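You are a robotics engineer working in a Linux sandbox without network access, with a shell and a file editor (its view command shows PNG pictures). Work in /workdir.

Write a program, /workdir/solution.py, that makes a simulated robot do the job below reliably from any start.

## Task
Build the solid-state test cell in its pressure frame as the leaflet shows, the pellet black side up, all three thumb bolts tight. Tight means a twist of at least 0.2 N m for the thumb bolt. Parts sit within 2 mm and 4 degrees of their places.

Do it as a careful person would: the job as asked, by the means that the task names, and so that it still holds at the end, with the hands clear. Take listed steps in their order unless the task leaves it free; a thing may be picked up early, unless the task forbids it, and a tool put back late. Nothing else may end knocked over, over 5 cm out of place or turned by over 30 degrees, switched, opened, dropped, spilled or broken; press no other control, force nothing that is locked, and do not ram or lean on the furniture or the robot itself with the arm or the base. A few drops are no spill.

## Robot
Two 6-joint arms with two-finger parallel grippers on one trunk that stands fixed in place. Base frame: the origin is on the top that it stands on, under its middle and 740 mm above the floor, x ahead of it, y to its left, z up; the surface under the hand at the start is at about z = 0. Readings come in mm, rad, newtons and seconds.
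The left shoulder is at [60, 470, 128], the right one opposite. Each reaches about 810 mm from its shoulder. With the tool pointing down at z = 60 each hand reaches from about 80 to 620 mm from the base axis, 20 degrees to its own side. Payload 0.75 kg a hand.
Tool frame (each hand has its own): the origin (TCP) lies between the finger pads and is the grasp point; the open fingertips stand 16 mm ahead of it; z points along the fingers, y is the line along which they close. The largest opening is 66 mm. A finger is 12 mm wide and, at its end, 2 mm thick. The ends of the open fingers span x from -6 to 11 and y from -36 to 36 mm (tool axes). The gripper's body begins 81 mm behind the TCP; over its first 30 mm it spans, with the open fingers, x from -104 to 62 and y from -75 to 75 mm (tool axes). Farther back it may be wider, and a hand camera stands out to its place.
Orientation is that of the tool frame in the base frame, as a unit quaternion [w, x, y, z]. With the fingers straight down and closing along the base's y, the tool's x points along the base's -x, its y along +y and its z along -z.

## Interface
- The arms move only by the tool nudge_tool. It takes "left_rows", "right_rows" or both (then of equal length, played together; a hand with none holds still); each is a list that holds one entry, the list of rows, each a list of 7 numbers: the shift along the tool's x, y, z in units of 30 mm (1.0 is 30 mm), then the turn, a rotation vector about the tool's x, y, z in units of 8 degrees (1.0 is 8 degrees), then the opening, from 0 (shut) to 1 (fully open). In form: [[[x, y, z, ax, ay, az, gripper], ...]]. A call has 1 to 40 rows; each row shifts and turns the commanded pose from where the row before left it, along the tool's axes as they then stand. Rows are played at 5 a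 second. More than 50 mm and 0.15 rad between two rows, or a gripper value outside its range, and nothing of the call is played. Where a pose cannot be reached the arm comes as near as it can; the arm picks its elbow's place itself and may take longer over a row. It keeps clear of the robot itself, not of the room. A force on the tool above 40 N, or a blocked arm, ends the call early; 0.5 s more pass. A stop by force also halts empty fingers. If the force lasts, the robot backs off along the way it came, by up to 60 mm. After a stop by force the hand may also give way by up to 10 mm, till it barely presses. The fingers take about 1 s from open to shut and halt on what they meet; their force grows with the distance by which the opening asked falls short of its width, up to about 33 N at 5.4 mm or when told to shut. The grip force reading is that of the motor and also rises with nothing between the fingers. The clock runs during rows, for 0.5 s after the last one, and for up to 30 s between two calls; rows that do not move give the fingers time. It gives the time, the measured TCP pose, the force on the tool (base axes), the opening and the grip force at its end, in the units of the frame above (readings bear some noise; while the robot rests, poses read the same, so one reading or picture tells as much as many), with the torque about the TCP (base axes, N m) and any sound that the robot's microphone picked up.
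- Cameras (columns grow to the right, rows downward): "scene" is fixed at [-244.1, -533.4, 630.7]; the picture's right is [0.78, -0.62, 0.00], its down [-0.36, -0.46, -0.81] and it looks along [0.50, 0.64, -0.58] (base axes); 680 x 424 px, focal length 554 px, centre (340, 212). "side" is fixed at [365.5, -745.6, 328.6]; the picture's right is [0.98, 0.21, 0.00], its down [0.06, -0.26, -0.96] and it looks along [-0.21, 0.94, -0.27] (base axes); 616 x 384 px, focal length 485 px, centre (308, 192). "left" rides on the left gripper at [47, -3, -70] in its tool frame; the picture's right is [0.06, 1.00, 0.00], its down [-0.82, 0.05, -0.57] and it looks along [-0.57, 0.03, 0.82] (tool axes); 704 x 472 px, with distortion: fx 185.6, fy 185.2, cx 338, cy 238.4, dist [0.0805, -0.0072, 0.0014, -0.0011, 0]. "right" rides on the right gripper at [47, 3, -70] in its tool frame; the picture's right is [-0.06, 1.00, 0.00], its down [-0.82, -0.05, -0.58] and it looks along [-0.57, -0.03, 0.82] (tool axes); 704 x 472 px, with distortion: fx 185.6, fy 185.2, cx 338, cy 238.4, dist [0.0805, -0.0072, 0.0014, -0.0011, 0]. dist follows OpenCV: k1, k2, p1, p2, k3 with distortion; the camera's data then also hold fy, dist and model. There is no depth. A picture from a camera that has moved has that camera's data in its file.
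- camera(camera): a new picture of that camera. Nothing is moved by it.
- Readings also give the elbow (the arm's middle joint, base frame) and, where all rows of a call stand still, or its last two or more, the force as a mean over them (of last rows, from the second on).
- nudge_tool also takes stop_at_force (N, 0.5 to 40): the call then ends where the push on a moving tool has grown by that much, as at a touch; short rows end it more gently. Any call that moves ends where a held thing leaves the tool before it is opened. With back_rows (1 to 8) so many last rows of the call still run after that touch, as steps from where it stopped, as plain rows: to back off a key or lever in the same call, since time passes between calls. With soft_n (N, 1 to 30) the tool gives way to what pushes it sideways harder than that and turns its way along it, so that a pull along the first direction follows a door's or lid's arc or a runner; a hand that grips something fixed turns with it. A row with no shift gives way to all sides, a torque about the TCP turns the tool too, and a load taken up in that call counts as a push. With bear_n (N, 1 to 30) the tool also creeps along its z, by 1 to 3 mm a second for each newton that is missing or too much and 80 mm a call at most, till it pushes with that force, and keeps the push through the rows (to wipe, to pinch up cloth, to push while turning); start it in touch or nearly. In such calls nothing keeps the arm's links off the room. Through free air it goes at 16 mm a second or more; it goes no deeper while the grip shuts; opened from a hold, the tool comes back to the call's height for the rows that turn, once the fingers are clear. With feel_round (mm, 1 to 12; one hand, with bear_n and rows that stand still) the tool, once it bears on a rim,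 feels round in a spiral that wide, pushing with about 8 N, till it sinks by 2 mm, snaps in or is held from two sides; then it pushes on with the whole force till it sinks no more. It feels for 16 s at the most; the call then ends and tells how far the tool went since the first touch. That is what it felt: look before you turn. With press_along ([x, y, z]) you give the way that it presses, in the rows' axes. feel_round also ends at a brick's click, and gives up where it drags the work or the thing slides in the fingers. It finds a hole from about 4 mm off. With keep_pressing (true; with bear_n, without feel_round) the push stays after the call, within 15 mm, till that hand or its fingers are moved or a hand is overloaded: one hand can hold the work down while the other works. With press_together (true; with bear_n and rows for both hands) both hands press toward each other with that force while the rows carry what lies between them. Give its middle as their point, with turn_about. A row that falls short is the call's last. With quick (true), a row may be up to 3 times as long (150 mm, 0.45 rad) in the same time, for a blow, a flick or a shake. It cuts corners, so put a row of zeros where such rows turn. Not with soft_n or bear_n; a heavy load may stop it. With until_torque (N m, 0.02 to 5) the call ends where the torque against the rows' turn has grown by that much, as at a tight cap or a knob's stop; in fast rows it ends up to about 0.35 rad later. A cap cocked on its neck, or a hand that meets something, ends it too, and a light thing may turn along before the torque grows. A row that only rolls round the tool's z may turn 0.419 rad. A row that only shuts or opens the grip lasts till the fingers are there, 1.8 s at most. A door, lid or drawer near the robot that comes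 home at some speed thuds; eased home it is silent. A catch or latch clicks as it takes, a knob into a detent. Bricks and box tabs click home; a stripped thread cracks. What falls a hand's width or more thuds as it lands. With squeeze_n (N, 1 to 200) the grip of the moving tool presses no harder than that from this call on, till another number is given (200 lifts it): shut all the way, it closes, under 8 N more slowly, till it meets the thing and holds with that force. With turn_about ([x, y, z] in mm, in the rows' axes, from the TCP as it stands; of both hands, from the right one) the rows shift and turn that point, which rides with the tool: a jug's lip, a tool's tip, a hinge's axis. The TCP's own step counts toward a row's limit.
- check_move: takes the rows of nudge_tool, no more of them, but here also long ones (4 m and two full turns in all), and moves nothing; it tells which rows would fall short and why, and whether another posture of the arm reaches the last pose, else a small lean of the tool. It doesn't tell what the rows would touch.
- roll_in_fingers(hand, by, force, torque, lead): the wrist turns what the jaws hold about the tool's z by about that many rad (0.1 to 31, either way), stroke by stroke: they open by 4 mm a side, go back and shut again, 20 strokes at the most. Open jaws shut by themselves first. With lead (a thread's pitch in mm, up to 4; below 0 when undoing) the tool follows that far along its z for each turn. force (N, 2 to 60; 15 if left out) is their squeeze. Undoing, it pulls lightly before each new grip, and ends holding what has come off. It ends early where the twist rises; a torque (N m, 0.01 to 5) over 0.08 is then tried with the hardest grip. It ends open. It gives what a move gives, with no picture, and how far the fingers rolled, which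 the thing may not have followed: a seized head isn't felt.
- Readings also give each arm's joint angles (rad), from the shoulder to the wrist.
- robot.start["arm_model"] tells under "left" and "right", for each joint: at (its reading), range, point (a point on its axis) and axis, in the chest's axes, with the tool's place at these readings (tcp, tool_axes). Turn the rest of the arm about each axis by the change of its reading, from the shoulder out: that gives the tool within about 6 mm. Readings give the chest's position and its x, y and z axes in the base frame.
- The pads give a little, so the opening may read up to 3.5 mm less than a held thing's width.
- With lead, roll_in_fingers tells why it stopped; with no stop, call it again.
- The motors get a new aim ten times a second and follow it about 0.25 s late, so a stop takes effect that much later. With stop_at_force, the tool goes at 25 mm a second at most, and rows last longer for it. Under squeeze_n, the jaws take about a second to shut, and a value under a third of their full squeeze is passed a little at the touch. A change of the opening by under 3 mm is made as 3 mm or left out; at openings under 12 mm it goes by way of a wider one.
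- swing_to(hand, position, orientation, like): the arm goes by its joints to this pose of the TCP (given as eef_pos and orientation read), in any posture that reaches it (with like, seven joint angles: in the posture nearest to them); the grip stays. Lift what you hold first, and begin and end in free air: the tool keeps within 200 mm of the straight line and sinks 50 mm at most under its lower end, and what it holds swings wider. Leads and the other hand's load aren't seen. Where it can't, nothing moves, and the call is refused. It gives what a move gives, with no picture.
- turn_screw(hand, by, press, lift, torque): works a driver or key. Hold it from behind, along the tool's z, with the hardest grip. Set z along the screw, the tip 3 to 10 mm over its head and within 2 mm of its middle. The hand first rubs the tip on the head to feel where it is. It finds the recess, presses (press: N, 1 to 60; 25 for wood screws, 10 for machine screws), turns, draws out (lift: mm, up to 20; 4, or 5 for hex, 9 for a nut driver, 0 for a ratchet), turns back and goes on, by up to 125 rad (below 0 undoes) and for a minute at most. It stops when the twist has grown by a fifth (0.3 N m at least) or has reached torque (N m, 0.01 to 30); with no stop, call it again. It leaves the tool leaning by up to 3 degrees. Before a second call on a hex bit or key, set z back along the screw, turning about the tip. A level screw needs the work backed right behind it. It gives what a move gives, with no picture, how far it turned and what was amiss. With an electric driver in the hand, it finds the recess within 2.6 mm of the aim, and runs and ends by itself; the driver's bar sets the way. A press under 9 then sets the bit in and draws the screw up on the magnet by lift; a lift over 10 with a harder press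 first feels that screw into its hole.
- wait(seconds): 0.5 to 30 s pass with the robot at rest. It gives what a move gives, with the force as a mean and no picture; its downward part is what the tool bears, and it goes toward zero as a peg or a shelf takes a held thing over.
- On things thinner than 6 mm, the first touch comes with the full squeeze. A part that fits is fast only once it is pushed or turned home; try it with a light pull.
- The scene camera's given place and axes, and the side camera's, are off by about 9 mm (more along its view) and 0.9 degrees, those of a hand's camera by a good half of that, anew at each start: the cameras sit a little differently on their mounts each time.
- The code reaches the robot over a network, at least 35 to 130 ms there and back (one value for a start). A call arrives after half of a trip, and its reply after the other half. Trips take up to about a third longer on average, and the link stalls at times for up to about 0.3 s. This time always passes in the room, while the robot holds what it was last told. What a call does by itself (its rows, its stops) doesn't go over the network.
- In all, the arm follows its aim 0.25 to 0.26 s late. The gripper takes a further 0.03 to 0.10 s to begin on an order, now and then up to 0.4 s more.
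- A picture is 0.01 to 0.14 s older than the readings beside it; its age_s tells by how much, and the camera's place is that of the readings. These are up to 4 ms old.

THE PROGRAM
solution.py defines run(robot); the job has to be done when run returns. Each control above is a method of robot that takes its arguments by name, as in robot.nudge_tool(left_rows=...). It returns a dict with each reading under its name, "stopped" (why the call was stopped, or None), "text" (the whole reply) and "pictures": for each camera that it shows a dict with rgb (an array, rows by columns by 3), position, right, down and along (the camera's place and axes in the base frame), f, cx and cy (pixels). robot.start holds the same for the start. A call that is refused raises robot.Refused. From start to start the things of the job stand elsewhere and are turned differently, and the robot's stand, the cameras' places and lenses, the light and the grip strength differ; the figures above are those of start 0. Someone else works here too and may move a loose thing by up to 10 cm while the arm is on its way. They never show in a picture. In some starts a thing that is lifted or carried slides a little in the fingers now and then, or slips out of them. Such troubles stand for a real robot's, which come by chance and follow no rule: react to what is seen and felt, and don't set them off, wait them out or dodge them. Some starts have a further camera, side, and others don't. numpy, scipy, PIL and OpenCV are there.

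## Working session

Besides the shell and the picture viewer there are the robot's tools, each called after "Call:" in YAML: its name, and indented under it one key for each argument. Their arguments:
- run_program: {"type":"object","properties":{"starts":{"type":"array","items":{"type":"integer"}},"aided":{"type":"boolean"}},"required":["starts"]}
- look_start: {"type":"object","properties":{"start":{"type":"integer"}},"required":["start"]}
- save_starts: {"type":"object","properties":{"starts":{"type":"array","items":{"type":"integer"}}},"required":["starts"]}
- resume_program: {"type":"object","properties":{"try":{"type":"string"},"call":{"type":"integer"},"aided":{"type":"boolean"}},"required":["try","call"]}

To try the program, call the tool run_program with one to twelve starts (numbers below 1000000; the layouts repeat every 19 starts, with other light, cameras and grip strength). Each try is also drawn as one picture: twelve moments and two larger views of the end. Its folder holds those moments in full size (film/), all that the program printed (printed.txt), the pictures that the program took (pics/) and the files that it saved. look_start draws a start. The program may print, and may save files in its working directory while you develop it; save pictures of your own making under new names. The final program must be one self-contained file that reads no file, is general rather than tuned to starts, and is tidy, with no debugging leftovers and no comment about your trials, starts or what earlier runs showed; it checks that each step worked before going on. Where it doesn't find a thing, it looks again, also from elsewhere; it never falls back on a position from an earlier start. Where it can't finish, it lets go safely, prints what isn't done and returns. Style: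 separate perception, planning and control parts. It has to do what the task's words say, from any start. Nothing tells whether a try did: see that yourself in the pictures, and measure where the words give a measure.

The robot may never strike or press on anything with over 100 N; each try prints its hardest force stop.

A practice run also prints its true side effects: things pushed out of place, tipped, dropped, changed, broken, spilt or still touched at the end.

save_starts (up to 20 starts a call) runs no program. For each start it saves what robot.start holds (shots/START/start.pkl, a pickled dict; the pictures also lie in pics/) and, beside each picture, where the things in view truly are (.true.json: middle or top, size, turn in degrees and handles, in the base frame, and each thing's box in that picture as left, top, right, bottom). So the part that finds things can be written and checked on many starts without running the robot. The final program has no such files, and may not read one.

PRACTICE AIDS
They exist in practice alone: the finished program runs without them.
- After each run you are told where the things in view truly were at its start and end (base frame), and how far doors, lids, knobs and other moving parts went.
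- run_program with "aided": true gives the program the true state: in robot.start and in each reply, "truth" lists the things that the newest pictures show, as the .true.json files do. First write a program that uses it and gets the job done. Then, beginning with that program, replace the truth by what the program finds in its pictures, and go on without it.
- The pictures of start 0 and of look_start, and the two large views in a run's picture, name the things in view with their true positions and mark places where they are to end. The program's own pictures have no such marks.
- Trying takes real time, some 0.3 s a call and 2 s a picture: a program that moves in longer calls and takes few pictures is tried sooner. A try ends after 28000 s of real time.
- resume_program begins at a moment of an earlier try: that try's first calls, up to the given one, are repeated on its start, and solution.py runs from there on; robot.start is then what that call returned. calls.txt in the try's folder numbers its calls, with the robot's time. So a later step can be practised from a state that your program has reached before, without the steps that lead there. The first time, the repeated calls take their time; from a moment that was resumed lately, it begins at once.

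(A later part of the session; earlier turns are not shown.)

```bash
cd /workdir && cat src/00*.py src/10*.py src/20*.py src/30*.py
```

```text
from dataclasses import dataclass
from functools import cached_property

import cv2
import numpy as np
from scipy.optimize import least_squares
from scipy.spatial import ConvexHull
from scipy.spatial.transform import Rotation

DEG = np.pi / 180
UP = np.array([0.0, 0.0, 1.0])


# =====================================================================
# Geometry
# =====================================================================

def rotation(vector):
    return cv2.Rodrigues(np.asarray(vector, float))[0]


def rotation_vector(matrix):
    return Rotation.from_matrix(matrix).as_rotvec()


def rot_z(angle):
    c, s = np.cos(angle), np.sin(angle)
    return np.array([[c, -s, 0.0], [s, c, 0.0], [0.0, 0.0, 1.0]])


def rot_y(angle):
    c, s = np.cos(angle), np.sin(angle)
    return np.array([[c, 0.0, s], [0.0, 1.0, 0.0], [-s, 0.0, c]])


def wrap(angle, period=2 * np.pi):
    return (angle + period / 2) % period - period / 2


def heading(angle):
    return np.array([np.cos(angle), np.sin(angle), 0.0])


def unit(vectors):
    return vectors / (np.linalg.norm(vectors, axis=-1, keepdims=True) + 1e-12)


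def at_height(point, z):
    return np.array([point[0], point[1], z], float)


def apart(a, b):
    """Distance in plan view."""
    return float(np.hypot(a[0] - b[0], a[1] - b[1]))


def tool_axes(yaw, lean=0.0):
    """The tool pointing down, its camera side facing away from yaw, its tips leaning toward yaw."""
    return rot_z(yaw) @ rot_y(np.pi - lean)


class Pose:
    """A rigid placement: position p and axes R (as columns)."""

    def __init__(self, p, R=None):
        self.p = np.array(p, float)
        self.R = np.eye(3) if R is None else R

    def __matmul__(self, other):
        return Pose(self.p + self.R @ other.p, self.R @ other.R)

    def inverse(self):
        return Pose(-self.R.T @ self.p, self.R.T)

    def apply(self, points):
        return np.asarray(points, float) @ self.R.T + self.p

    def local(self, points):
        return (np.asarray(points, float) - self.p) @ self.R

    def shifted(self, shift):
        return Pose(self.p + shift, self.R)

    def varied(self, change):
        """Shifted by change[:3] and turned in place by change[3:], both in the outer axes."""
        return Pose(self.p + change[:3], rotation(change[3:]) @ self.R)

    def change_to(self, other):
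        return np.r_[other.p - self.p, rotation_vector(other.R @ self.R.T)]

    @property
    def yaw(self):
        return float(np.arctan2(self.R[1, 0], self.R[0, 0]))

    @property
    def tilt(self):
        return float(np.arccos(min(abs(self.R[2, 2]), 1.0)))


# =====================================================================
# Arm model
# =====================================================================

JOINTS = [0, 1, 3, 4, 5, 6]                 # the moving entries of the seven joint readings
TICK = 2 * np.pi / 4096                     # one encoder step
TURN_INWARD, TURN_OUTWARD = 76.0 * DEG, 64.0 * DEG   # beyond these the arm meets its own base


class Kinematics:
    """Closed-form model of one arm. Angles turn about z, y, y, z, y, z from the shoulder out."""

    def __init__(self, model, chest):
        at, axes, points = (np.array(model[key])[JOINTS] for key in ("at", "axis", "point"))
        self.signs, frame, frames = np.ones(6), np.eye(3), []
        for i, turn in enumerate((rot_z, rot_y, rot_y, rot_z, rot_y, rot_z)):
            self.signs[i] = np.sign(axes[i] @ frame[:, 2 if turn is rot_z else 1])
            frame = frame @ turn(self.signs[i] * at[i])
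            frames.append(frame)
        self.shoulder = points[1] + chest
        self.upper = frames[1].T @ (points[2] - points[1]) * [1, 0, 1]
        self.fore = np.linalg.norm(points[4] - points[2])
        self.hand = np.linalg.norm(np.array(model["tcp"]) - points[4])
        limits = np.sort(np.array(model["range"])[JOINTS] * self.signs[:, None], axis=1)
        limits[0] = (-TURN_INWARD, TURN_OUTWARD) if self.shoulder[1] > 0 else (-TURN_OUTWARD, TURN_INWARD)
        self.low, self.high = limits.T

    def chain(self, a):
        """Elbow, wrist centre, the six joint axes and the tool's pose."""
        plane = rot_z(a[0])
        fore = plane @ rot_y(a[1] + a[2])
        rolled = fore @ rot_z(a[3])
        tool = rolled @ rot_y(a[4]) @ rot_z(a[5])
        elbow = self.shoulder + plane @ rot_y(a[1]) @ self.upper
        wrist = elbow + self.fore * fore[:, 2]
        axes = np.array([UP, plane[:, 1], plane[:, 1], fore[:, 2], rolled[:, 1], tool[:, 2]])
        return elbow, wrist, axes, Pose(wrist + self.hand * tool[:, 2], tool)

    def forward(self, a):
        return self.chain(a)[3]

    def jacobian(self, a, point):
        """Shift of a point carried by the tool, and the tool's turn, for each joint."""
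        elbow, wrist, axes, _ = self.chain(a)
        pivots = np.array([self.shoulder, self.shoulder, elbow, wrist, wrist, wrist])
        return np.vstack([np.cross(axes, point - pivots).T, axes.T])

    def weight_torque(self, a):
        """Torque of the arm's own weight about each joint, in N m."""
        elbow, wrist, axes, tool = self.chain(a)
        masses = ((1, 0.8, 0.3 * self.shoulder + 0.7 * elbow), (2, 0.75, 0.4 * elbow + 0.6 * wrist),
                  (5, 0.75, tool.apply([-8.0, 0.0, -115.0])))
        pivots = np.array([self.shoulder, self.shoulder, elbow, wrist, wrist, wrist])
        torque = np.zeros(6)
        for link, mass, centre in masses:
            arm = centre - pivots[:link + 1]
            torque[:link + 1] += 9.81e-3 * mass * (axes[:link + 1, 1] * arm[:, 0] - axes[:link + 1, 0] * arm[:, 1])
        return torque

    def inverse(self, pose):
        """Joint angles with the elbow up, or None where the arm is too short."""
        x, y, z = pose.p - self.hand * pose.R[:, 2] - self.shoulder
        reach, upper = np.sqrt(x * x + y * y + z * z), np.hypot(self.upper[0], self.upper[2])
        bend = (reach ** 2 - upper ** 2 - self.fore ** 2) / (2 * upper * self.fore)
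        if abs(bend) > 0.985:
            return None
        bend, kink = np.arccos(bend), np.arctan2(self.upper[0], self.upper[2])
        rise = np.arctan2(self.fore * np.sin(bend), upper + self.fore * np.cos(bend))
        a0, a1, a2 = np.arctan2(y, x), np.arctan2(np.hypot(x, y), z) - rise - kink, bend + kink
        M = rot_y(a1 + a2).T @ rot_z(a0).T @ pose.R
        return np.array([a0, a1, a2, np.arctan2(M[1, 2], M[0, 2]), np.arccos(np.clip(M[2, 2], -1, 1)),
                         np.arctan2(M[2, 1], -M[2, 0])])

    def allows(self, a, margin=0.0):
        """Within the joint ranges and clear of the straight wrist."""
        slack = margin + np.array([0.0, 0.03, 0.03, 0.05, 0.05, 0.05])
        return a is not None and a[4] > 0.3 and bool(np.all(a >= self.low + slack) and np.all(a <= self.high - slack))


# =====================================================================
# Perception: pictures and the fitting of outlines
# =====================================================================

EDGE_COLOURS = np.array([[0.333, 0.333, 0.333], [-1.6, 1.6, 0.0], [0.6, 0.6, -1.2]], np.float32)

# Corners of the finger on the +y side, from its pad's plane, in tool axes.
FINGER_HULL = np.array([[-1.8, 0.0, 16.0], [7.3, 0.0, 16.0], [8.0, 1.3, 16.0], [-22.0, 5.5, -42.0], [22.0, 5.5, -42.0],
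                        [-22.0, 30.0, -42.0], [22.0, 30.0, -42.0], [-22.0, 7.0, -66.0], [22.0, 7.0, -66.0],
                        [-22.0, 30.0, -66.0], [22.0, 30.0, -66.0]])


def camera_pose(data):
    axes = np.array([data["right"], data["down"], data["along"]], float).T
    return Pose(data["position"], Rotation.from_matrix(axes).as_matrix())


class Picture:
    """A hand camera's picture, with the best known pose of the tool and of the camera on it."""

    def __init__(self, data, angles, tool, mount, opening):
        self.rgb = data["rgb"]
        self.size = np.array(self.rgb.shape[1::-1])
        self.focal = np.array([data["f"], data["fy"]], float)
        self.centre = np.array([data["cx"], data["cy"]], float)
        self.distortion = np.array(data["dist"], float)
        self.angles, self.tool, self.mount, self.opening = angles, tool, mount, opening
        self.colours = self.rgb.astype(np.float32) @ EDGE_COLOURS.T
        self.colours[:, :, 0] = cv2.GaussianBlur(self.colours[:, :, 0], (0, 0), 0.5)
        self.colours[:, :, 1:] = cv2.GaussianBlur(self.colours[:, :, 1:], (0, 0), 0.9)
        self.masked = np.zeros(self.rgb.shape[:2], np.uint8)

    @property
    def camera(self):
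        return self.tool @ self.mount

    def pixels(self, local):
        """Pixels of points given in the camera's axes; far outside for points out of view."""
        flat = local[..., :2] / np.maximum(local[..., 2:], 1e-3)
        x, y = flat[..., :1], flat[..., 1:]
        r2 = np.minimum(x * x + y * y, 6.0)
        k1, k2, p1, p2, _ = self.distortion
        skew = np.concatenate([2 * p1 * x * y + p2 * (r2 + 2 * x * x), p1 * (r2 + 2 * y * y) + 2 * p2 * x * y], -1)
        bent = flat * (1 + k1 * r2 + k2 * r2 * r2) + np.where(r2 < 6.0, skew, 0.0)
        return np.clip(bent * self.focal + self.centre, -5000, 5000)

    def project(self, points):
        return self.pixels(self.camera.local(points))

    def mask_fingers(self):
        self.masked[:] = 0
        for side in (1, -1):
            corners = (FINGER_HULL + [0, self.opening / 2, 0]) * [1, side, 1]
            share = np.linspace(0, 1, 7)[:, None, None, None]
            local = self.mount.local((corners[:, None] * share + corners[None] * (1 - share)).reshape(-1, 3))
            outline = self.pixels(local[local[:, 2] > 5]).astype(np.int32)
            cv2.fillConvexPoly(self.masked, cv2.convexHull(outline), 1)
        self.masked = cv2.dilate(self.masked, np.ones((5, 5), np.uint8))

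    def shows(self, pixels):
        inside = np.all((pixels > 3) & (pixels < self.size - 4), axis=-1)
        index = np.where(inside[..., None], pixels + 0.5, 0).astype(int)
        return inside & (self.masked[index[..., 1], index[..., 0]] == 0)

    def normals(self, points, tangents):
        pixels = self.project(points)
        return pixels, unit(self.project(points + 0.1 * tangents) - pixels)[..., ::-1] * [1, -1]

    def nearest_edges(self, pixels, normals, reach):
        """For each pixel, the offset along its normal to a strong edge nearby, and that edge's worth."""
        steps = np.arange(-reach - 1, reach + 1.01, 0.5)
        line = pixels[:, None] + steps[None, :, None] * normals[:, None]
        profile = sum(cv2.remap(self.colours, (line + side * normals[:, None, ::-1] * [1, -1]).astype(np.float32),
                                None, cv2.INTER_CUBIC, borderMode=cv2.BORDER_REPLICATE) for side in (-1, 0, 1)) / 3
        slope = np.linalg.norm(profile[:, 2:] - profile[:, :-2], axis=2)
        slope /= 0.5 * profile[:, :, 0].mean(axis=1, keepdims=True) + 40
        before, here, after = slope[:, :-2], slope[:, 1:-1], slope[:, 2:]
        offsets = steps[2:-2] + np.clip(0.25 * (before - after) / np.minimum(before - 2 * here + after, -1e-9), -1, 1)
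        strength = np.where((here >= before) & (here > after), here, 0.0)
        best = (np.minimum(strength, 0.3) * np.exp(-(offsets / reach) ** 2)).argmax(axis=1)
        rows = np.arange(len(best))
        return offsets[rows, best], np.clip((strength[rows, best] - 0.03) / 0.08, 0, 1)

    def best_shifts(self, pixels, normals, reach, count=1):
        """The pixel shifts at which an outline lies best on the picture's edges."""
        low = np.maximum(pixels.min(axis=0).astype(int) - reach - 6, 0)
        high = np.minimum(pixels.max(axis=0).astype(int) + reach + 7, self.size)
        window = np.s_[low[1]:high[1], low[0]:high[0]]
        soft = cv2.GaussianBlur(self.colours[window], (0, 0), 0.9)
        scale = (self.masked[window] == 0)[:, :, None] / (4 * soft[:, :, :1] + 320)
        gx, gy = cv2.Sobel(soft, -1, 1, 0) * scale, cv2.Sobel(soft, -1, 0, 1) * scale
        xx, xy, yy = (np.pad((a * b).sum(axis=2), reach + 1) for a, b in ((gx, gx), (gx, gy), (gy, gy)))
        score = np.zeros((2 * reach + 1, 2 * reach + 1), np.float32)
        for (u, v), (nx, ny) in zip(np.round(pixels).astype(int) - low + 1, normals):
            near = np.s_[v:v + 2 * reach + 1, u:u + 2 * reach + 1]
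            across = np.abs(nx * nx * xx[near] + 2 * nx * ny * xy[near] + ny * ny * yy[near])
            along = np.abs(xx[near] + yy[near] - across)
            score += np.clip(np.sqrt(across) - np.sqrt(along), -0.02, 0.07)
        rows, columns = np.nonzero(score == cv2.dilate(score, np.ones((5, 5), np.uint8)))
        order = np.argsort(-score[rows, columns])[:count]
        return np.c_[columns[order], rows[order]] - reach


class Fit:
    """A pose found in a picture. support: the share of the expected outline that lies on edges."""

    def __init__(self, pose, support=0.0, points=0, information=None):
        self.pose, self.support, self.points, self.information = pose, support, points, information


def visible_outline(picture, shape, pose, blockers=()):
    eye = picture.camera.p
    points, tangents = shape.outline(pose.local(eye))
    points, tangents = pose.apply(points), tangents @ pose.R.T
    seen = picture.shows(picture.project(points))
    for other, place in blockers:
        seen &= ~other.hides(place.local(points), place.local(eye), -1.0)
    return points[seen], tangents[seen]


def refine_pose(picture, shape, start, expected, doubt, blockers, reaches):
    """Draws an outline onto the nearby edges. doubt: covariance of the pose about the expected one."""
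    pose, prior = start, np.linalg.inv(doubt)
    for reach in reaches:
        points, tangents = visible_outline(picture, shape, pose, blockers)
        if len(points) < 8:
            return Fit(pose)
        pixels, normals = picture.normals(points, tangents)
        offsets, worth = picture.nearest_edges(pixels, normals, reach)
        edges, own = pixels + normals * offsets[:, None], pose.local(points)
        slopes = np.stack([((picture.project(points + 0.1 * axis) - pixels) * normals).sum(axis=1) / 0.1
                           for axis in np.eye(3)], axis=1)
        jacobian = np.c_[slopes, np.cross(points - pose.p, slopes)]
        for round_ in range(4):
            errors = ((picture.project(pose.apply(own)) - edges) * normals).sum(axis=1)
            weights = worth / (1 + (errors / max(0.8, 0.6 * reach * 0.7 ** round_)) ** 2) ** 2 / 0.6 ** 2
            information = jacobian.T @ (jacobian * weights[:, None])
            pull = jacobian.T @ (weights * errors) + prior @ expected.change_to(pose)
            pose = pose.varied(-np.linalg.solve(information + prior, pull))
    agreed = float((worth * np.exp(-(errors / 0.9) ** 4)).sum())
    return Fit(pose, agreed / len(points), len(points), information)


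def fit_pose(picture, shape, expected, doubt, search=0.0, blockers=(), tries=3):
    """Finds a shape within about search mm of where it is expected."""
    doubt = np.diag(np.square(doubt)) if np.ndim(doubt) == 1 else doubt
    points, tangents = visible_outline(picture, shape, expected, blockers)
    if len(points) < 8:
        return Fit(expected)
    if not search:
        return refine_pose(picture, shape, expected, expected, doubt, blockers, (3, 2, 2))
    pixels, normals = picture.normals(points, tangents)
    middle = points.mean(axis=0)
    slopes = np.array([picture.project(middle + axis) - picture.project(middle) for axis in np.eye(3)]).T
    spread = doubt[:3, :3] @ slopes.T @ np.linalg.inv(slopes @ doubt[:3, :3] @ slopes.T + 1e-3 * np.eye(2))
    reach = int(np.clip(search * np.abs(slopes).max(), 3, 60))
    fits = [refine_pose(picture, shape, expected.shifted(spread @ shift), expected, doubt, blockers,
                        (6, 4, 3, 2, 2) if shape.radius > 40 else (3, 2, 2))
            for shift in picture.best_shifts(pixels, normals, reach, tries)]
    return max(fits, key=lambda fit: fit.support * min(1.0, fit.points / (0.7 * len(points))))cat: 'src/00*.py': No such file or directory
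```

```bash
cd /workdir && cat src/40*.py src/45*.py src/50*.py
```

```text
# =====================================================================
# Perception: shapes of the parts (mm; each stands on its origin)
# =====================================================================

def circle(radius, z, centre=(0.0, 0.0), spacing=2.0):
    count = max(16, int(2 * np.pi * radius / spacing))
    angles = np.arange(count) * 2 * np.pi / count
    out = np.c_[np.cos(angles), np.sin(angles), np.zeros(count)]
    return at_height(centre, z) + radius * out, np.cross(UP, out)


def segment(a, b, spacing=2.0):
    a, b = np.array(a, float), np.array(b, float)
    count = max(1, int(np.linalg.norm(b - a) / spacing))
    return a + (b - a) * ((np.arange(count) + 0.5) / count)[:, None], np.tile(unit(b - a), (count, 1))


def joined(curves):
    return np.vstack([c[0] for c in curves]), np.vstack([c[1] for c in curves])


def sight_lines(points, eye, low, high):
    """Ends of the stretch of each line of sight that runs between two heights, and whether there is one."""
    rise = eye[2] - points[:, 2]
    rise = np.where(np.abs(rise) < 1e-6, 1e-6, rise)
    shares = np.sort(np.clip((np.array([[low], [high]]) - points[:, 2]) / rise, 0, 1), axis=0)
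    first, last = (points[:, :2] + (eye - points)[:, :2] * share[:, None] for share in shares)
    return first, last, shares[1] > shares[0] + 1e-9


class Turned:
    """A round part made of tubes (inner radius, outer radius, bottom, top), with rims (radius, z) that show."""

    def __init__(self, tubes, rims, flanks=()):
        self.tubes, self.flanks = tubes, flanks
        self.radius = max(tube[1] for tube in tubes)
        self.height = max(tube[3] for tube in tubes)
        self.rims = joined([circle(radius, z, spacing=min(2.0, radius / 5)) for radius, z in rims])

    def outline(self, eye):
        curves = [self.rims]
        for radius, low, high in self.flanks:
            if np.hypot(eye[0], eye[1]) > radius + 3:
                half = np.arccos(radius / np.hypot(eye[0], eye[1]))
                for side in (half, -half):
                    foot = radius * heading(np.arctan2(eye[1], eye[0]) + side)
                    curves.append(segment(at_height(foot, low), at_height(foot, high), 2.5))
        points, tangents = joined(curves)
        seen = ~self.hides(points, eye, 0.7)
        return points[seen], tangents[seen]

    def hides(self, points, eye, slack):
        hidden = np.zeros(len(points), bool)
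        for inner, outer, low, high in self.tubes:
            first, last, passes = sight_lines(points, eye, low + 0.1 * slack, high - 0.1 * slack)
            way = last - first
            share = np.clip(-(first * way).sum(axis=1) / ((way * way).sum(axis=1) + 1e-9), 0, 1)
            nearest = np.linalg.norm(first + way * share[:, None], axis=1)
            farthest = np.maximum(np.linalg.norm(first, axis=1), np.linalg.norm(last, axis=1))
            hidden |= passes & (nearest < outer - slack) & ((farthest > inner + slack) | (inner == 0))
        return hidden

    @cached_property
    def surface(self):
        return np.vstack([circle(outer, z, spacing=5.0)[0] for _, outer, low, high in self.tubes
                          for z in np.linspace(low, high, int((high - low) / 8) + 2)])


class Slab:
    """A convex plate with rounded corners, known by the outline of its top and by marks on it."""

    def __init__(self, corners, rounding, height, marks=(), knob=None):
        self.corners, self.rounding, self.height, self.knob = np.array(corners, float), rounding, height, knob
        self.radius = np.linalg.norm(self.corners, axis=1).max() + rounding
        ways = unit(np.roll(self.corners, -1, axis=0) - self.corners)
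        self.outward = ways[:, ::-1] * [1, -1]
        curves = list(marks)
        for i, corner in enumerate(self.corners):
            out, before = self.outward[i], self.outward[i - 1]
            following = self.corners[(i + 1) % len(ways)]
            curves.append(segment(at_height(corner + rounding * out, height),
                                  at_height(following + rounding * out, height), 3.0))
            points, tangents = circle(rounding, height, corner, 3.0)
            arc = unit(points[:, :2] - corner) @ unit(out + before) > out @ unit(out + before)
            curves.append((points[arc], tangents[arc]))
        self.edges = joined(curves)

    def outline(self, eye):
        if self.knob is None:
            return self.edges
        points, tangents = joined([self.edges, self.knob.outline(eye)])
        seen = ~self.knob.hides(points, eye, 0.7)
        return points[seen], tangents[seen]

    def distance(self, flat):
        """Plan-view distance of points from the plate's edge; negative inside."""
        from_corners = flat[:, None] - self.corners
        inside = (from_corners * self.outward).sum(axis=2).max(axis=1)
        ways = np.roll(self.corners, -1, axis=0) - self.corners
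        share = np.clip((from_corners * ways).sum(axis=2) / (ways * ways).sum(axis=1), 0, 1)
        outside = np.linalg.norm(from_corners - share[:, :, None] * ways, axis=2).min(axis=1)
        return np.where(inside < 0, inside, outside) - self.rounding

    def hides(self, points, eye, slack):
        first, last, passes = sight_lines(points, eye, 0.0, self.height)
        hidden = passes & (np.minimum(self.distance(first), self.distance(last)) < -slack)
        return hidden if self.knob is None else hidden | self.knob.hides(points, eye, slack)

    @cached_property
    def surface(self):
        steps = np.arange(-self.radius, self.radius, 9.0)
        grid = np.stack(np.meshgrid(steps, steps, [self.height]), axis=-1).reshape(-1, 3)
        parts = [self.edges[0][::2], self.edges[0][::2] * [1, 1, 0], grid[self.distance(grid[:, :2]) < 0]]
        return np.vstack(parts + ([] if self.knob is None else [self.knob.surface]))


def rectangle(length, width, rounding):
    x, y = length / 2 - rounding, width / 2 - rounding
    return [(x, -y), (x, y), (-x, y), (-x, -y)]


BOLT_PLACES = [45.0 * heading(angle * DEG) for angle in (90, 210, 330)]
BASE_TOP = 21.0
PLATE_TOP = 12.0

BASE = Slab(rectangle(124.0, 124.0, 8.0), 8.0, BASE_TOP)
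RACK = Slab(rectangle(152.0, 82.0, 2.0), 2.0, 27.0)
TRAY = Slab(rectangle(230.0, 50.0, 3.0), 3.0, 12.0)
PLATE = Slab([place[:2] for place in BOLT_PLACES], 14.0, PLATE_TOP, [circle(5.2, PLATE_TOP, place) for place in BOLT_PLACES],
             Turned([(0, 9, PLATE_TOP, 28)], [(9, 28)], [(9, PLATE_TOP, 28)]))
CUP = Turned([(0, 20, 0, 10), (16.5, 20, 10, 14)], [(20, 14), (16.5, 13.4), (20, 1)], [(20, 1, 14)])
STEEL_PISTON = Turned([(0, 16, 0, 12), (0, 6.45, 12, 38)], [(15.9, 12), (6.45, 38), (15.9, 0.7)], [(6.45, 14, 38)])
RING = Turned([(6.8, 11, 0, 4)], [(11.1, 3.2), (6.76, 3.3)])
BODY = Turned([(6.7, 20, 0, 6), (6.7, 15, 6, 35.5), (11.76, 15, 35.5, 38)],
              [(15.05, 37.8), (11.76, 37.9), (6.64, 35.5), (20.15, 5.7), (20.1, 0.7)], [(15, 6, 38)])
JACKET = Turned([(15.5, 20, 0, 24)], [(19.9, 23.8), (16, 24), (19.9, 0.5)], [(20, 0, 24)])
PELLET = Turned([(0, 6.5, 0, 6)], [(6.53, 6.2), (6.58, 2.3)])
BRASS_PISTON = Turned([(0, 6.5, 0, 12), (0, 16, 12, 24)], [(16.15, 23.3), (16.1, 12.1)], [(16.1, 12, 23)])
CAP = Turned([(0, 20, 0, 14)], [(20.1, 13.7), (20, 0.7)], [(20, 1, 14)])
SLEEVE = Turned([(3.3, 7, 0, 91)], [(7, 91), (3.3, 91), (7, 0.5)], [(7, 1, 91)])
BOLT = Turned([(0, 3, 0, 109), (0, 13, 109, 119)], [(13, 119), (13, 109), (2.9, 0.5)], [(2.9, 1, 100)])


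class Fingertips:
    """The edges of both fingertips that the hand's own camera sees, in tool axes."""

    radius = 60.0
    EDGES = np.array([[[15.5, 18.16, -22.0], [7.97, 1.32, 16.05]],
                      [[7.22, 0.19, 15.76], [-1.81, 0.07, 15.57]],
                      [[-1.74, 0.02, 15.98], [-15.53, 3.83, -22.0]]])

    def __init__(self, opening):
        self.opening = opening

    def outline(self, eye):
        curves = [segment(*((edge + [0, self.opening / 2, 0]) * [1, side, 1]), 1.0)
                  for edge in self.EDGES for side in (1, -1)]
        return joined([(points[1:-1], tangents[1:-1]) for points, tangents in curves])


@dataclass(frozen=True)
class Kind:
    """What is known of a part beforehand. Heights are those of its underside, in mm."""

    name: str
    shape: object
    rest: float         # where it waits
    entry: float        # where it first meets the cell
    seat: float         # where it ends
    tips: float         # the fingertips hold it this far above its underside
    width: float        # and it is this wide there
    squeeze: float      # N


class Kinds:
    cup = Kind("white cup", CUP, 0.0, 21.0, 17.0, 6.0, 40.0, 15.0)
    steel_piston = Kind("steel piston", STEEL_PISTON, 0.0, 31.0, 27.0, 20.0, 13.0, 20.0)
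    lower_ring = Kind("lower seal ring", RING, 22.0, 65.0, 39.0, 0.8, 22.0, 3.0)
    body = Kind("cell body", BODY, 0.0, 65.0, 43.0, 18.0, 30.0, 15.0)
    jacket = Kind("steel jacket", JACKET, 0.0, 81.0, 49.0, 8.0, 40.0, 20.0)
    pellet = Kind("pellet", PELLET, 22.0, 79.0, 65.0, 3.2, 13.0, 4.0)
    upper_ring = Kind("upper seal ring", RING, 22.0, 81.0, 78.5, 2.0, 22.0, 3.0)
    brass_piston = Kind("brass piston", BRASS_PISTON, 0.0, 82.5, 71.0, 14.0, 32.0, 20.0)
    cap = Kind("black cap", CAP, 0.0, 95.0, 91.0, 4.0, 40.0, 15.0)
    sleeve = Kind("spacer sleeve", SLEEVE, 8.0, 21.0, 15.0, 72.0, 14.0, 20.0)
    plate = Kind("pressure plate", PLATE, 0.0, 107.0, 105.0, 15.0, 18.0, 30.0)
    bolt = Kind("thumb bolt", BOLT, 3.5, 118.0, 15.0, 110.5, 26.0, 20.0)


class Thing:
    """One part, where it was last seen. Once it is fitted, its pose is kept relative to the base."""

    def __init__(self, kind, pose):
        self.kind, self.pose, self.fitted = kind, pose, None


class World:
    """All that is known to stand on the table."""

    def __init__(self):
        self.base, self.things, self.fixtures = None, [], []
        self.furniture = MAST

    def move_base(self, pose):
        self.base = pose
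        for thing in self.things:
            if thing.fitted is not None:
                thing.pose = pose @ thing.fitted

    def solids(self, without=()):
        """Shape and pose of everything."""
        return (self.fixtures + ([] if self.base is None or BASE in without else [(BASE, self.base)])
                + [(thing.kind.shape, thing.pose) for thing in self.things if thing not in without])

    def blockers(self, point, without=()):
        return [(shape, pose) for shape, pose in self.solids(without) if apart(pose.p, point) < shape.radius + 130]

    def cloud(self, without=()):
        return np.vstack([self.furniture] + [pose.apply(shape.surface) for shape, pose in self.solids(without)])


MAST = np.vstack([circle(46.0, z, spacing=8.0)[0] for z in (5, 25, 45)]
                 + [circle(34.0, z, (-0.25 * z, 0.0), 10.0)[0] for z in range(60, 500, 15)])


# =====================================================================
# Perception: where the tool and its camera truly are
# =====================================================================

class Calibration:
    """One arm's hidden errors: joint offsets, bending under weight, and the camera's seat on the hand."""

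    DOUBT = np.r_[np.full(6, 0.03), 0.002, 0.002, 0.02, 0.02, np.full(3, 5.0), np.full(3, 0.01)]
    USUAL_TORQUE = np.array([0.0, 6.0, 3.4, 0.0, 0.0, 0.0])

    def __init__(self, kinematics, nominal_mount):
        self.kinematics, self.nominal_mount = kinematics, nominal_mount
        self.values = np.zeros(len(self.DOUBT))
        self.finger_sightings, self.base_sightings = [], []

    def deflection(self, a):
        load = self.kinematics.weight_torque(a) - self.USUAL_TORQUE
        return self.values[:6] + np.r_[0.0, self.values[6:10], 0.0] * load

    def tool(self, a):
        return self.kinematics.forward(a + self.deflection(a))

    def angles_for(self, pose):
        """The joint readings at which the tool truly has this pose, or None."""
        a = self.kinematics.inverse(pose)
        return None if a is None else a - self.deflection(a - self.values[:6])

    @property
    def mount(self):
        return self.nominal_mount.varied(self.values[10:])

    def note_fingers(self, picture, fit):
        turn = np.kron(np.eye(2), picture.tool.R)
        doubt = np.linalg.inv(turn.T @ fit.information @ turn) * 4 + np.diag(np.square([0.15] * 3 + [0.002] * 3))
        self.finger_sightings.append((picture.camera.inverse() @ fit.pose, np.linalg.cholesky(np.linalg.inv(doubt)).T))

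    def note_base(self, picture, fit):
        doubt = np.linalg.inv(fit.information + 1e-6 * np.eye(6)) + reading_doubt(picture, fit.pose.p)
        self.base_sightings.append((picture.angles, picture.camera.inverse() @ fit.pose,
                                    np.linalg.cholesky(np.linalg.inv(doubt)).T))

    def misfits(self, base):
        mount = self.mount
        parts = [weight @ Pose(np.zeros(3)).change_to(mount @ seen) for seen, weight in self.finger_sightings]
        parts += [weight @ base.change_to(self.tool(a) @ mount @ seen) for a, seen, weight in self.base_sightings]
        return [part / (1 + part @ part / 30) ** 0.25 for part in parts] + [self.values / self.DOUBT]


def reading_doubt(picture, point, shift=0.35, turn=0.002):
    """Covariance of a thing's pose that comes from the unknown rest of the camera's own pose."""
    carry = np.eye(6)
    carry[:3, 3:] = np.cross(np.eye(3), point - picture.camera.p).T
    return carry @ np.diag(np.square([shift] * 3 + [turn] * 3)) @ carry.T


def calibrate(calibrations, base):
    """Fits both arms' errors and the base's place on the table to all sightings; returns that place."""
    count = len(Calibration.DOUBT)

    def misfits(x):
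        moved = base.varied(np.array([x[0], x[1], 0, 0, 0, x[2]]))
        parts = [x[:3] / [50.0, 50.0, 1.0]]
        for i, calibration in enumerate(calibrations):
            calibration.values = x[3 + i * count:3 + (i + 1) * count]
            parts += calibration.misfits(moved)
        return np.concatenate(parts)

    x = np.concatenate([np.zeros(3)] + [c.values for c in calibrations])
    scale = np.concatenate([[5.0, 5.0, 0.02]] + [c.DOUBT for c in calibrations])
    x = least_squares(misfits, x, x_scale=scale, max_nfev=8).x
    misfits(x)
    return base.varied(np.array([x[0], x[1], 0, 0, 0, x[2]]))


def find_fingertips(picture):
    shape, doubt = Fingertips(picture.opening), [6.0] * 3 + [0.012] * 3
    picture.masked[:] = 0
    fits = [fit_pose(picture, shape, picture.tool.shifted(depth * picture.camera.R[:, 2]), doubt, 16.0, tries=2)
            for depth in (-12, -6, 0, 6, 12)]
    picture.mask_fingers()
    return max(fits, key=lambda fit: fit.support)
```

```bash
cd /workdir && cat src/70*.py src/75*.py src/80*.py
```

```text
# =====================================================================
# Planning: clearances, grips and routes
# =====================================================================

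PINCH = np.array([2.8, 0.0, 12.0])          # the point of the tool that lies on a held part's axis
OPEN = 66.0


class Hull:
    def __init__(self, corners):
        self.corners = np.array(corners, float)
        self.planes = np.unique(ConvexHull(self.corners).equations.round(3), axis=0)

    def distance(self, points):
        return float((points @ self.planes[:, :3].T + self.planes[:, 3]).max(axis=1).min(initial=200.0))


def box(xs, ys, zs):
    return Hull([(x, y, z) for x in xs for y in ys for z in zs])


FINGER = Hull(np.vstack([FINGER_HULL, [[-27.0, 10.0, -48.0], [27.0, 10.0, -48.0]]]))
HAND = [box((-28, 28), (-75, 75), (-100, -72)), box((-32, 32), (-45, 45), (-230, -100)),
        box((-104, 0), (-25, 25), (-150, -81))]
HAND_CORNERS = np.vstack([hull.corners for hull in HAND])


def finger_clearance(tool, opening, cloud):
    local = tool.local(cloud)
    local[:, 1] = np.abs(local[:, 1]) - opening / 2
    return FINGER.distance(local[(np.abs(local) < 110).all(axis=1)])


def arm_clearance(kinematics, tool, cloud):
    """Of the gripper's body and the forearm, from the cloud and from the table."""
    elbow, wrist, _, _ = kinematics.chain(kinematics.inverse(tool))
    share = np.clip((cloud - wrist) @ (elbow - wrist) / kinematics.fore ** 2, 0, 1)
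    forearm = np.linalg.norm(cloud - wrist - share[:, None] * (elbow - wrist), axis=1).min() - 45.0
    local = tool.local(cloud)
    local = local[(np.abs(local - [-35, 0, -150]) < [130, 135, 140]).all(axis=1)]
    return min([forearm, tool.apply(HAND_CORNERS)[:, 2].min()] + [hull.distance(local) for hull in HAND])


class Hold:
    """A part in the fingers, with its pose in the tool's frame."""

    def __init__(self, thing, pose):
        self.thing, self.kind, self.pose = thing, thing.kind, pose

    def clearance(self, tool, cloud):
        part, shape = tool @ self.pose, self.kind.shape
        local = part.local(cloud)
        beside = np.hypot(local[:, 0], local[:, 1]) - shape.radius
        return min(part.p[2], np.maximum(beside, np.maximum(-local[:, 2], local[:, 2] - shape.height)).min())


def yaw_and_lean(tool):
    yaw = np.arctan2(-tool.R[0, 1], tool.R[1, 1])
    return yaw, np.arctan2(tool.R[:, 2] @ heading(yaw), -tool.R[2, 2])


def pinching(point, yaw, lean):
    """The tool's pose with its pinch at a point."""
    axes = tool_axes(yaw, lean)
    return Pose(point - axes @ PINCH, axes)


def gripping(kind, place, yaw, lean):
    """The tool's pose when it holds a part that stands at a place."""
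    return pinching(place + UP * (kind.tips + 4.0 * np.cos(lean) + 4.5 * abs(np.sin(lean))), yaw, lean)


def straight(a, b, step=6.0):
    """Poses along the straight way from a to b, without a itself."""
    change = a.change_to(b)
    count = int(max(np.linalg.norm(change[:3]), 200 * np.linalg.norm(change[3:])) / step) + 1
    return [a.varied(change * (i + 1) / count) for i in range(count)]


class Planner:
    """Plans for one arm. A stance is the wrist's bearing, reach and height, and the tool's twist and lean."""

    def __init__(self, calibration, world):
        self.calibration, self.kinematics, self.world = calibration, calibration.kinematics, world

    def reaches(self, tool, margin=0.0):
        return self.kinematics.allows(self.calibration.angles_for(tool), margin)

    def bearing(self, point):
        return np.arctan2(*(point - self.kinematics.shoulder)[1::-1])

    def stance(self, tool):
        wrist = tool.p - self.kinematics.hand * tool.R[:, 2]
        yaw, lean = yaw_and_lean(tool)
        bearing = self.bearing(wrist)
        return np.array([bearing, apart(wrist, self.kinematics.shoulder), wrist[2], wrap(yaw - bearing), lean])

    def tool_at(self, stance):
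        bearing, reach, height, twist, lean = stance
        axes = tool_axes(bearing + twist, lean)
        wrist = at_height(self.kinematics.shoulder + reach * heading(bearing), height)
        return Pose(wrist + self.kinematics.hand * axes[:, 2], axes)

    def clearance(self, tool, opening, cloud, hold=None):
        least = min(finger_clearance(tool, opening, cloud), arm_clearance(self.kinematics, tool, cloud), tool.p[2] - 16)
        return least if hold is None else min(least, hold.clearance(tool, cloud))

    def raised(self, tool, height):
        """The stance with the TCP at least at this height, drawn in as far as the arm's length demands."""
        stance = self.stance(tool.shifted(UP * max(0.0, height - tool.p[2])))
        rise = stance[2] - self.kinematics.shoulder[2]
        stance[1] = min(stance[1], np.sqrt(max(596.0 ** 2 - rise ** 2, 200.0 ** 2)))
        return stance

    def leg(self, a, b):
        count = int(np.abs((b - a) * [550, 1, 1, 130, 220]).max() / 12) + 1
        return [self.tool_at(a + (b - a) * (i + 1) / count) for i in range(count)]

    def route(self, start, goal, opening, hold=None):
        """Legs (lists of tool poses) from start to goal that keep clear of everything, or None."""
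        cloud = self.world.cloud([] if hold is None else [hold.thing])
        ends = [(tool, min(self.clearance(tool, opening, cloud, hold), 18.0) - 1.0) for tool in (start, goal)]

        def clear(tool):
            needed = min([18.0] + [own + 0.15 * max(0.0, apart(tool.p, end.p) - 15) for end, own in ends])
            return self.reaches(tool, -0.02) and self.clearance(tool, opening, cloud, hold) >= needed

        first, last = self.stance(start), self.stance(goal)
        for ways in self.detours(start, goal):
            stances = [first] + ways + [last]
            legs = [self.leg(a, b) for a, b in zip(stances, stances[1:]) if np.abs(a - b).max() > 1e-3]
            if all(clear(tool) for leg in legs for tool in leg):
                return legs
        return None

    def detours(self, start, goal):
        yield []
        low = max(start.p[2], goal.p[2])
        heights = [low] + [height for height in range(60, 340, 30) if height > low + 10]
        for height in heights:
            yield [self.raised(start, height), self.raised(goal, height)]
        for height in heights[len(heights) // 2:]:
            a, b = self.raised(start, height), self.raised(goal, height)
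            for reach in (330.0, 230.0):
                yield [a, np.r_[a[0], reach, height + 200, a[3], 0.0], np.r_[b[0], reach, height + 200, b[3], 0.0], b]

    def grips(self, kind, place, leans, rise, opening, cloud, yaws=None):
        """Ways (cost, yaw, lean) to hold a part at a place and to come there from rise mm above, the best first."""
        found, facing = [], self.bearing(place)
        near = cloud[np.linalg.norm(cloud[:, :2] - place[:2], axis=1) < 450]
        for lean in leans:
            for yaw in facing + np.arange(-165, 180, 15) * DEG if yaws is None else yaws:
                tool = gripping(kind, place, yaw, lean)
                above = tool.shifted(UP * rise)
                if not (self.reaches(tool, 0.012) and self.reaches(above, 0.012)):
                    continue
                fingers = finger_clearance(tool, opening, near)
                rest = min(arm_clearance(self.kinematics, pose, near) for pose in (tool, above))
                if fingers > 2.0 and rest > 5.0:
                    cost = (3.0 * abs(lean) + 0.15 * abs(wrap(yaw - facing)) + 0.1 * max(0.0, 10 - fingers)
                            + 0.04 * max(0.0, 30 - rest) + self.strain(above))
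                    found.append((cost, yaw, lean))
        return sorted(found)

    def strain(self, tool):
        """Grows near the ends of the arm's reach and turn."""
        a = self.calibration.angles_for(tool)
        to_limit = min(a[0] - self.kinematics.low[0], self.kinematics.high[0] - a[0])
        return 2.0 * max(0.0, 0.75 - a[2]) + 8.0 * max(0.0, 0.04 - to_limit)


@dataclass
class Transfer:
    """One arm takes a part with one yaw and sets it down at a place with another, at the same lean."""

    cost: float
    arm: object
    lean: float
    take_yaw: float
    put_yaw: float
    place: Pose


SLIGHT_LEANS = np.array([0, 4, -4, 8, -8, 12, -12, 16, -16, 20, -20, 25, 30, 35, 40, 45]) * DEG
STEEP_LEANS = np.array([0, 10, 15, 20, 25, 30, 35, 40, 45, 50, 55, 60, 64, 68, 72, 76]) * DEG


def spread(kind):
    """The opening with which the fingers go round a part."""
    return min(kind.width + 16.0, OPEN)


def lift_off(thing):
    """How far the hand rises to get its fingers off a part, or the part out of its holder."""
    kind = thing.kind
    return max(kind.shape.height - kind.tips + 14.0, 35.0)


def plan_transfer(arms, world, thing, place, rise, leans):
    """The best way to carry a part to a place that it enters from rise mm above, or None."""
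    kind, best = thing.kind, None
    around_part = world.cloud([thing] + [t for t in world.things if t.fitted and apart(t.pose.p, thing.pose.p) < 5])
    around_place = world.cloud([thing] + [t for t in world.things if t.fitted and apart(t.pose.p, place.p) < 5])
    for lean in leans:
        if best is not None and best.cost < 6.0 * abs(lean):
            break
        for arm in arms:
            takes = arm.planner.grips(kind, thing.pose.p, [lean], lift_off(thing), spread(kind), around_part)
            for take_cost, take_yaw, _ in takes if kind is Kinds.plate else takes[:1]:
                yaws = None
                if kind is Kinds.plate and place.p[2] > 1:
                    yaws = take_yaw + place.yaw - thing.pose.yaw + np.array([0, 120, 240]) * DEG
                for put_cost, put_yaw, _ in arm.planner.grips(kind, place.p, [lean], rise, spread(kind), around_place, yaws)[:1]:
                    if best is None or take_cost + put_cost < best.cost:
                        best = Transfer(take_cost + put_cost, arm, lean, take_yaw, put_yaw, place)
    return best


def plan_fetch(arms, world, thing, place, rise):
    """The best way to carry a part to a free spot on the table from which it goes on to its place more easily."""
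    cloud, best = world.cloud([thing]), None
    spots = [np.array([x, y, 0.0]) for x in range(130, 400, 25) for y in range(-400, 401, 25)]
    spots = [spot for spot in spots if np.linalg.norm(cloud[:, :2] - spot[:2], axis=1).min() > thing.kind.shape.radius + 35]
    if not any(arm.planner.grips(thing.kind, thing.pose.p, STEEP_LEANS, 35.0, spread(thing.kind), cloud) for arm in arms):
        return None
    for spot in sorted(spots, key=lambda spot: apart(spot, thing.pose.p) + 0.3 * apart(spot, place.p)):
        if not any(arm.planner.reaches(gripping(thing.kind, spot, arm.planner.bearing(spot), 0.0), 0.06) for arm in arms):
            continue
        before, thing.pose = thing.pose, Pose(spot, thing.pose.R)
        onward = plan_transfer(arms, world, thing, place, rise, SLIGHT_LEANS)
        thing.pose = before
        fetch = onward and plan_transfer(arms, world, thing, Pose(spot), 35.0, STEEP_LEANS)
        if fetch:
            return fetch
    return best


# =====================================================================
# Control: moving the soft arms
# =====================================================================

class Trouble(Exception):
    """A step went wrong."""


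class Link:
    """The robot and its latest readings."""

    def __init__(self, robot):
        self.robot, self.readings = robot, robot.start

    def call(self, name, **arguments):
        reply = getattr(self.robot, name)(**arguments)
        if "left_eef_pos" in reply:
            self.readings = reply
        return reply


class Arm:
    """Each joint rests anywhere within a friction band about its aim, so the aim is set off to make up for it."""

    SAG = np.array([0.0, -1.88, -1.8, -9.0, -7.0, 0.0]) * TICK          # per N m of the arm's weight
    BAND = np.array([2.8, 2.2, 4.4, 0.6, 0.2, 2.2]) * TICK
    LEARNING = np.array([0.4, 0.4, 0.4, 0.2, 0.2, 0.3])
    STUCK = np.array([1.5, 0.9, 1.3, 0.0, 0.0, 3.0]) * TICK               # a joint this near is left alone

    def __init__(self, link, side, world):
        self.link, self.side, start = link, side, link.readings
        self.kinematics = Kinematics(start["arm_model"][side], np.array(start["chest position"]))
        mount = self.kinematics.forward(self.angles).inverse() @ camera_pose(start["pictures"][side])
        self.calibration = Calibration(self.kinematics, mount)
        self.planner = Planner(self.calibration, world)
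        self.aimed, self.bias = self.angles, np.zeros(6)
        self.grip, self.hold = OPEN, None

    def reading(self, name):
        return self.link.readings[self.side + "_" + name]

    @property
    def angles(self):
        """The joint readings, refined by the finer reading of the TCP."""
        a = np.array(self.reading("joint angles"))[JOINTS] * self.kinematics.signs
        tcp = self.kinematics.forward(a).p
        slopes = self.kinematics.jacobian(a, tcp)[:3]
        return a + slopes.T @ np.linalg.solve(slopes @ slopes.T + 400.0 ** 2 * np.eye(3), self.reading("eef_pos") - tcp)

    @property
    def tool(self):
        return self.calibration.tool(self.angles)

    @property
    def opening(self):
        return self.reading("opening")

    def look(self):
        data = self.link.call("camera", camera=self.side)["pictures"][self.side]
        picture = Picture(data, self.angles, self.tool, self.calibration.mount, self.opening)
        picture.mask_fingers()
        return picture

    def aim(self, goal, way):
        """The aim that brings the joints to goal when they come the given way (-1 to 1 each)."""
        weight = self.kinematics.weight_torque(goal)
        band = self.BAND + [0.0, 0.8 * TICK * abs(weight[1]), 0.0, 0.0, 0.0, 0.0]
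        aim = goal + self.SAG * weight + band * way + self.bias
        aim[0] = np.clip(aim[0], self.kinematics.low[0], self.kinematics.high[0])
        return aim

    def joints_for(self, tool):
        goal = self.calibration.angles_for(tool)
        if goal is None:
            raise Trouble("a pose is out of the %s arm's reach" % self.side)
        return goal

    def swing(self, aim):
        pose = self.kinematics.forward(aim)
        try:
            reply = self.link.call("swing_to", hand=self.side, position=pose.p.tolist(),
                                   orientation=np.roll(Rotation.from_matrix(pose.R).as_quat(), 1).tolist(),
                                   like=np.insert(aim * self.kinematics.signs, 2, 0.0).tolist())
        except self.link.robot.Refused as refusal:
            raise Trouble("the %s arm can't swing there: %s" % (self.side, refusal))
        self.aimed = aim
        self.check(reply)

    def play(self, aims, **options):
        for first in range(0, len(aims), 40):
            rows, pose = [], self.kinematics.forward(self.aimed)
            for aim in aims[first:first + 40]:
                step = pose.inverse() @ self.kinematics.forward(aim)
                rows.append(np.r_[step.p / 30, rotation_vector(step.R) / (8 * DEG), self.grip / OPEN].tolist())
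                pose, self.aimed = pose @ step, aim
            self.check(self.link.call("nudge_tool", **{self.side + "_rows": [rows]}, **options))

    def check(self, reply):
        if reply["stopped"] or "out of reach" in reply["text"]:
            self.aimed = self.aim(self.angles, 0.0)
            raise Trouble("the %s arm was stopped: %s" % (self.side, reply["stopped"] or "out of reach"))

    def paced(self, path, speed):
        """Joint angles for each row along a path of joint angles, starting and ending gently."""
        poses = [self.kinematics.forward(a) for a in path]
        changes = np.array([a.change_to(b) for a, b in zip(poses, poses[1:])])
        lengths = np.max([np.linalg.norm(changes[:, :3], axis=1), 250 * np.linalg.norm(changes[:, 3:], axis=1),
                          250 * np.abs(np.diff(path, axis=0)).max(axis=1)], axis=0)
        marks = np.r_[0.0, np.cumsum(lengths + 1e-6)]
        steps = np.ones(1) * speed / 5 * 0.35
        while steps.sum() < marks[-1]:
            count = np.arange(len(steps) + 1)
            steps = speed / 5 * np.minimum(0.35 * (1 + np.minimum(count, count[::-1])), 1.0)
        places = np.cumsum(steps) / steps.sum() * marks[-1]
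        return np.array([np.interp(places, marks, joint) for joint in np.transpose(path)]).T

    def follow(self, legs, speed):
        """Along legs of tool poses, at speed mm a second."""
        goals = [self.angles]
        for leg in legs:
            goals += list(self.paced([goals[-1]] + [self.joints_for(tool) for tool in leg], speed))
        aims = [self.aim(goal, np.clip((goal - before) / TICK, -1, 1)) for before, goal in zip(goals, goals[1:])]
        self.play(aims)
        self.swing(aims[-1])

    def travel(self, goal):
        legs = self.planner.route(self.tool, goal, self.opening, self.hold)
        if legs is None:
            raise Trouble("no clear way for the %s arm" % self.side)
        if legs:
            self.follow(legs, 150.0 if self.hold is None else 120.0)

    def glide(self, goal, speed=50.0):
        self.follow([straight(self.tool, goal)], speed)

    def step(self, tool, point=PINCH, press=0.0, learn=True):
        """One short move that brings a point of the tool to where that pose has it, pressing down with press N.

        The wrist, which has little friction, makes up for the joints that are left alone."""
        goal, now = self.joints_for(tool), self.angles
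        slopes = self.kinematics.jacobian(goal, tool.apply(point))[:3]
        way = np.sign(goal - now) * (np.abs(goal - now) > self.STUCK)
        left = (goal - now) * (way == 0)
        goal -= left
        wrist = slopes[:, 3:5]
        goal[3:5] += np.linalg.solve(wrist.T @ wrist + 40.0 ** 2 * np.eye(2), wrist.T @ (slopes @ left))
        torque = -1e-3 * press * slopes[2]
        if press:
            way[1:3] = np.sign(torque[1:3])
        self.swing(self.aim(goal, way) - self.SAG * torque)
        if learn:
            self.bias += self.LEARNING * np.abs(way) * np.clip(goal - self.angles, -4 * TICK, 4 * TICK)

    def miss(self, tool, point):
        return self.tool.apply(point) - tool.apply(point)

    def settle(self, tool, tolerance, point=PINCH, tries=7):
        """Corrects until the given point of the tool is where that pose has it."""
        for _ in range(tries):
            miss = self.miss(tool, point)
            if np.hypot(miss[0], miss[1]) < tolerance and abs(miss[2]) < max(0.7, tolerance):
                return
            if np.linalg.norm(miss) > 12.0:
                raise Trouble("the %s hand is held back by something" % self.side)
            self.step(tool, point)

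    def lower(self, tool, point, press, stride=1.3):
        """Down to a pose in short steps, or until something bears press N. Returns the height that is left."""
        pressing = 0.0
        while True:
            height = self.miss(tool, point)[2]
            if height < 0.4 or pressing > press:
                return height
            drop = min(stride, height) if not pressing else 0.3
            self.step(tool.shifted(UP * (height - drop)), point, pressing, learn=False)
            sunk = height - self.miss(tool, point)[2]
            pressing = pressing + 1.5 if sunk < 0.45 else max(0.0, pressing - 1.5 * sunk)

    def set_fingers(self, opening, squeeze=200.0):
        self.grip = float(np.clip(opening, 0.0, OPEN))
        self.play([self.aimed] * (2 if self.grip else 6), squeeze_n=squeeze)
```

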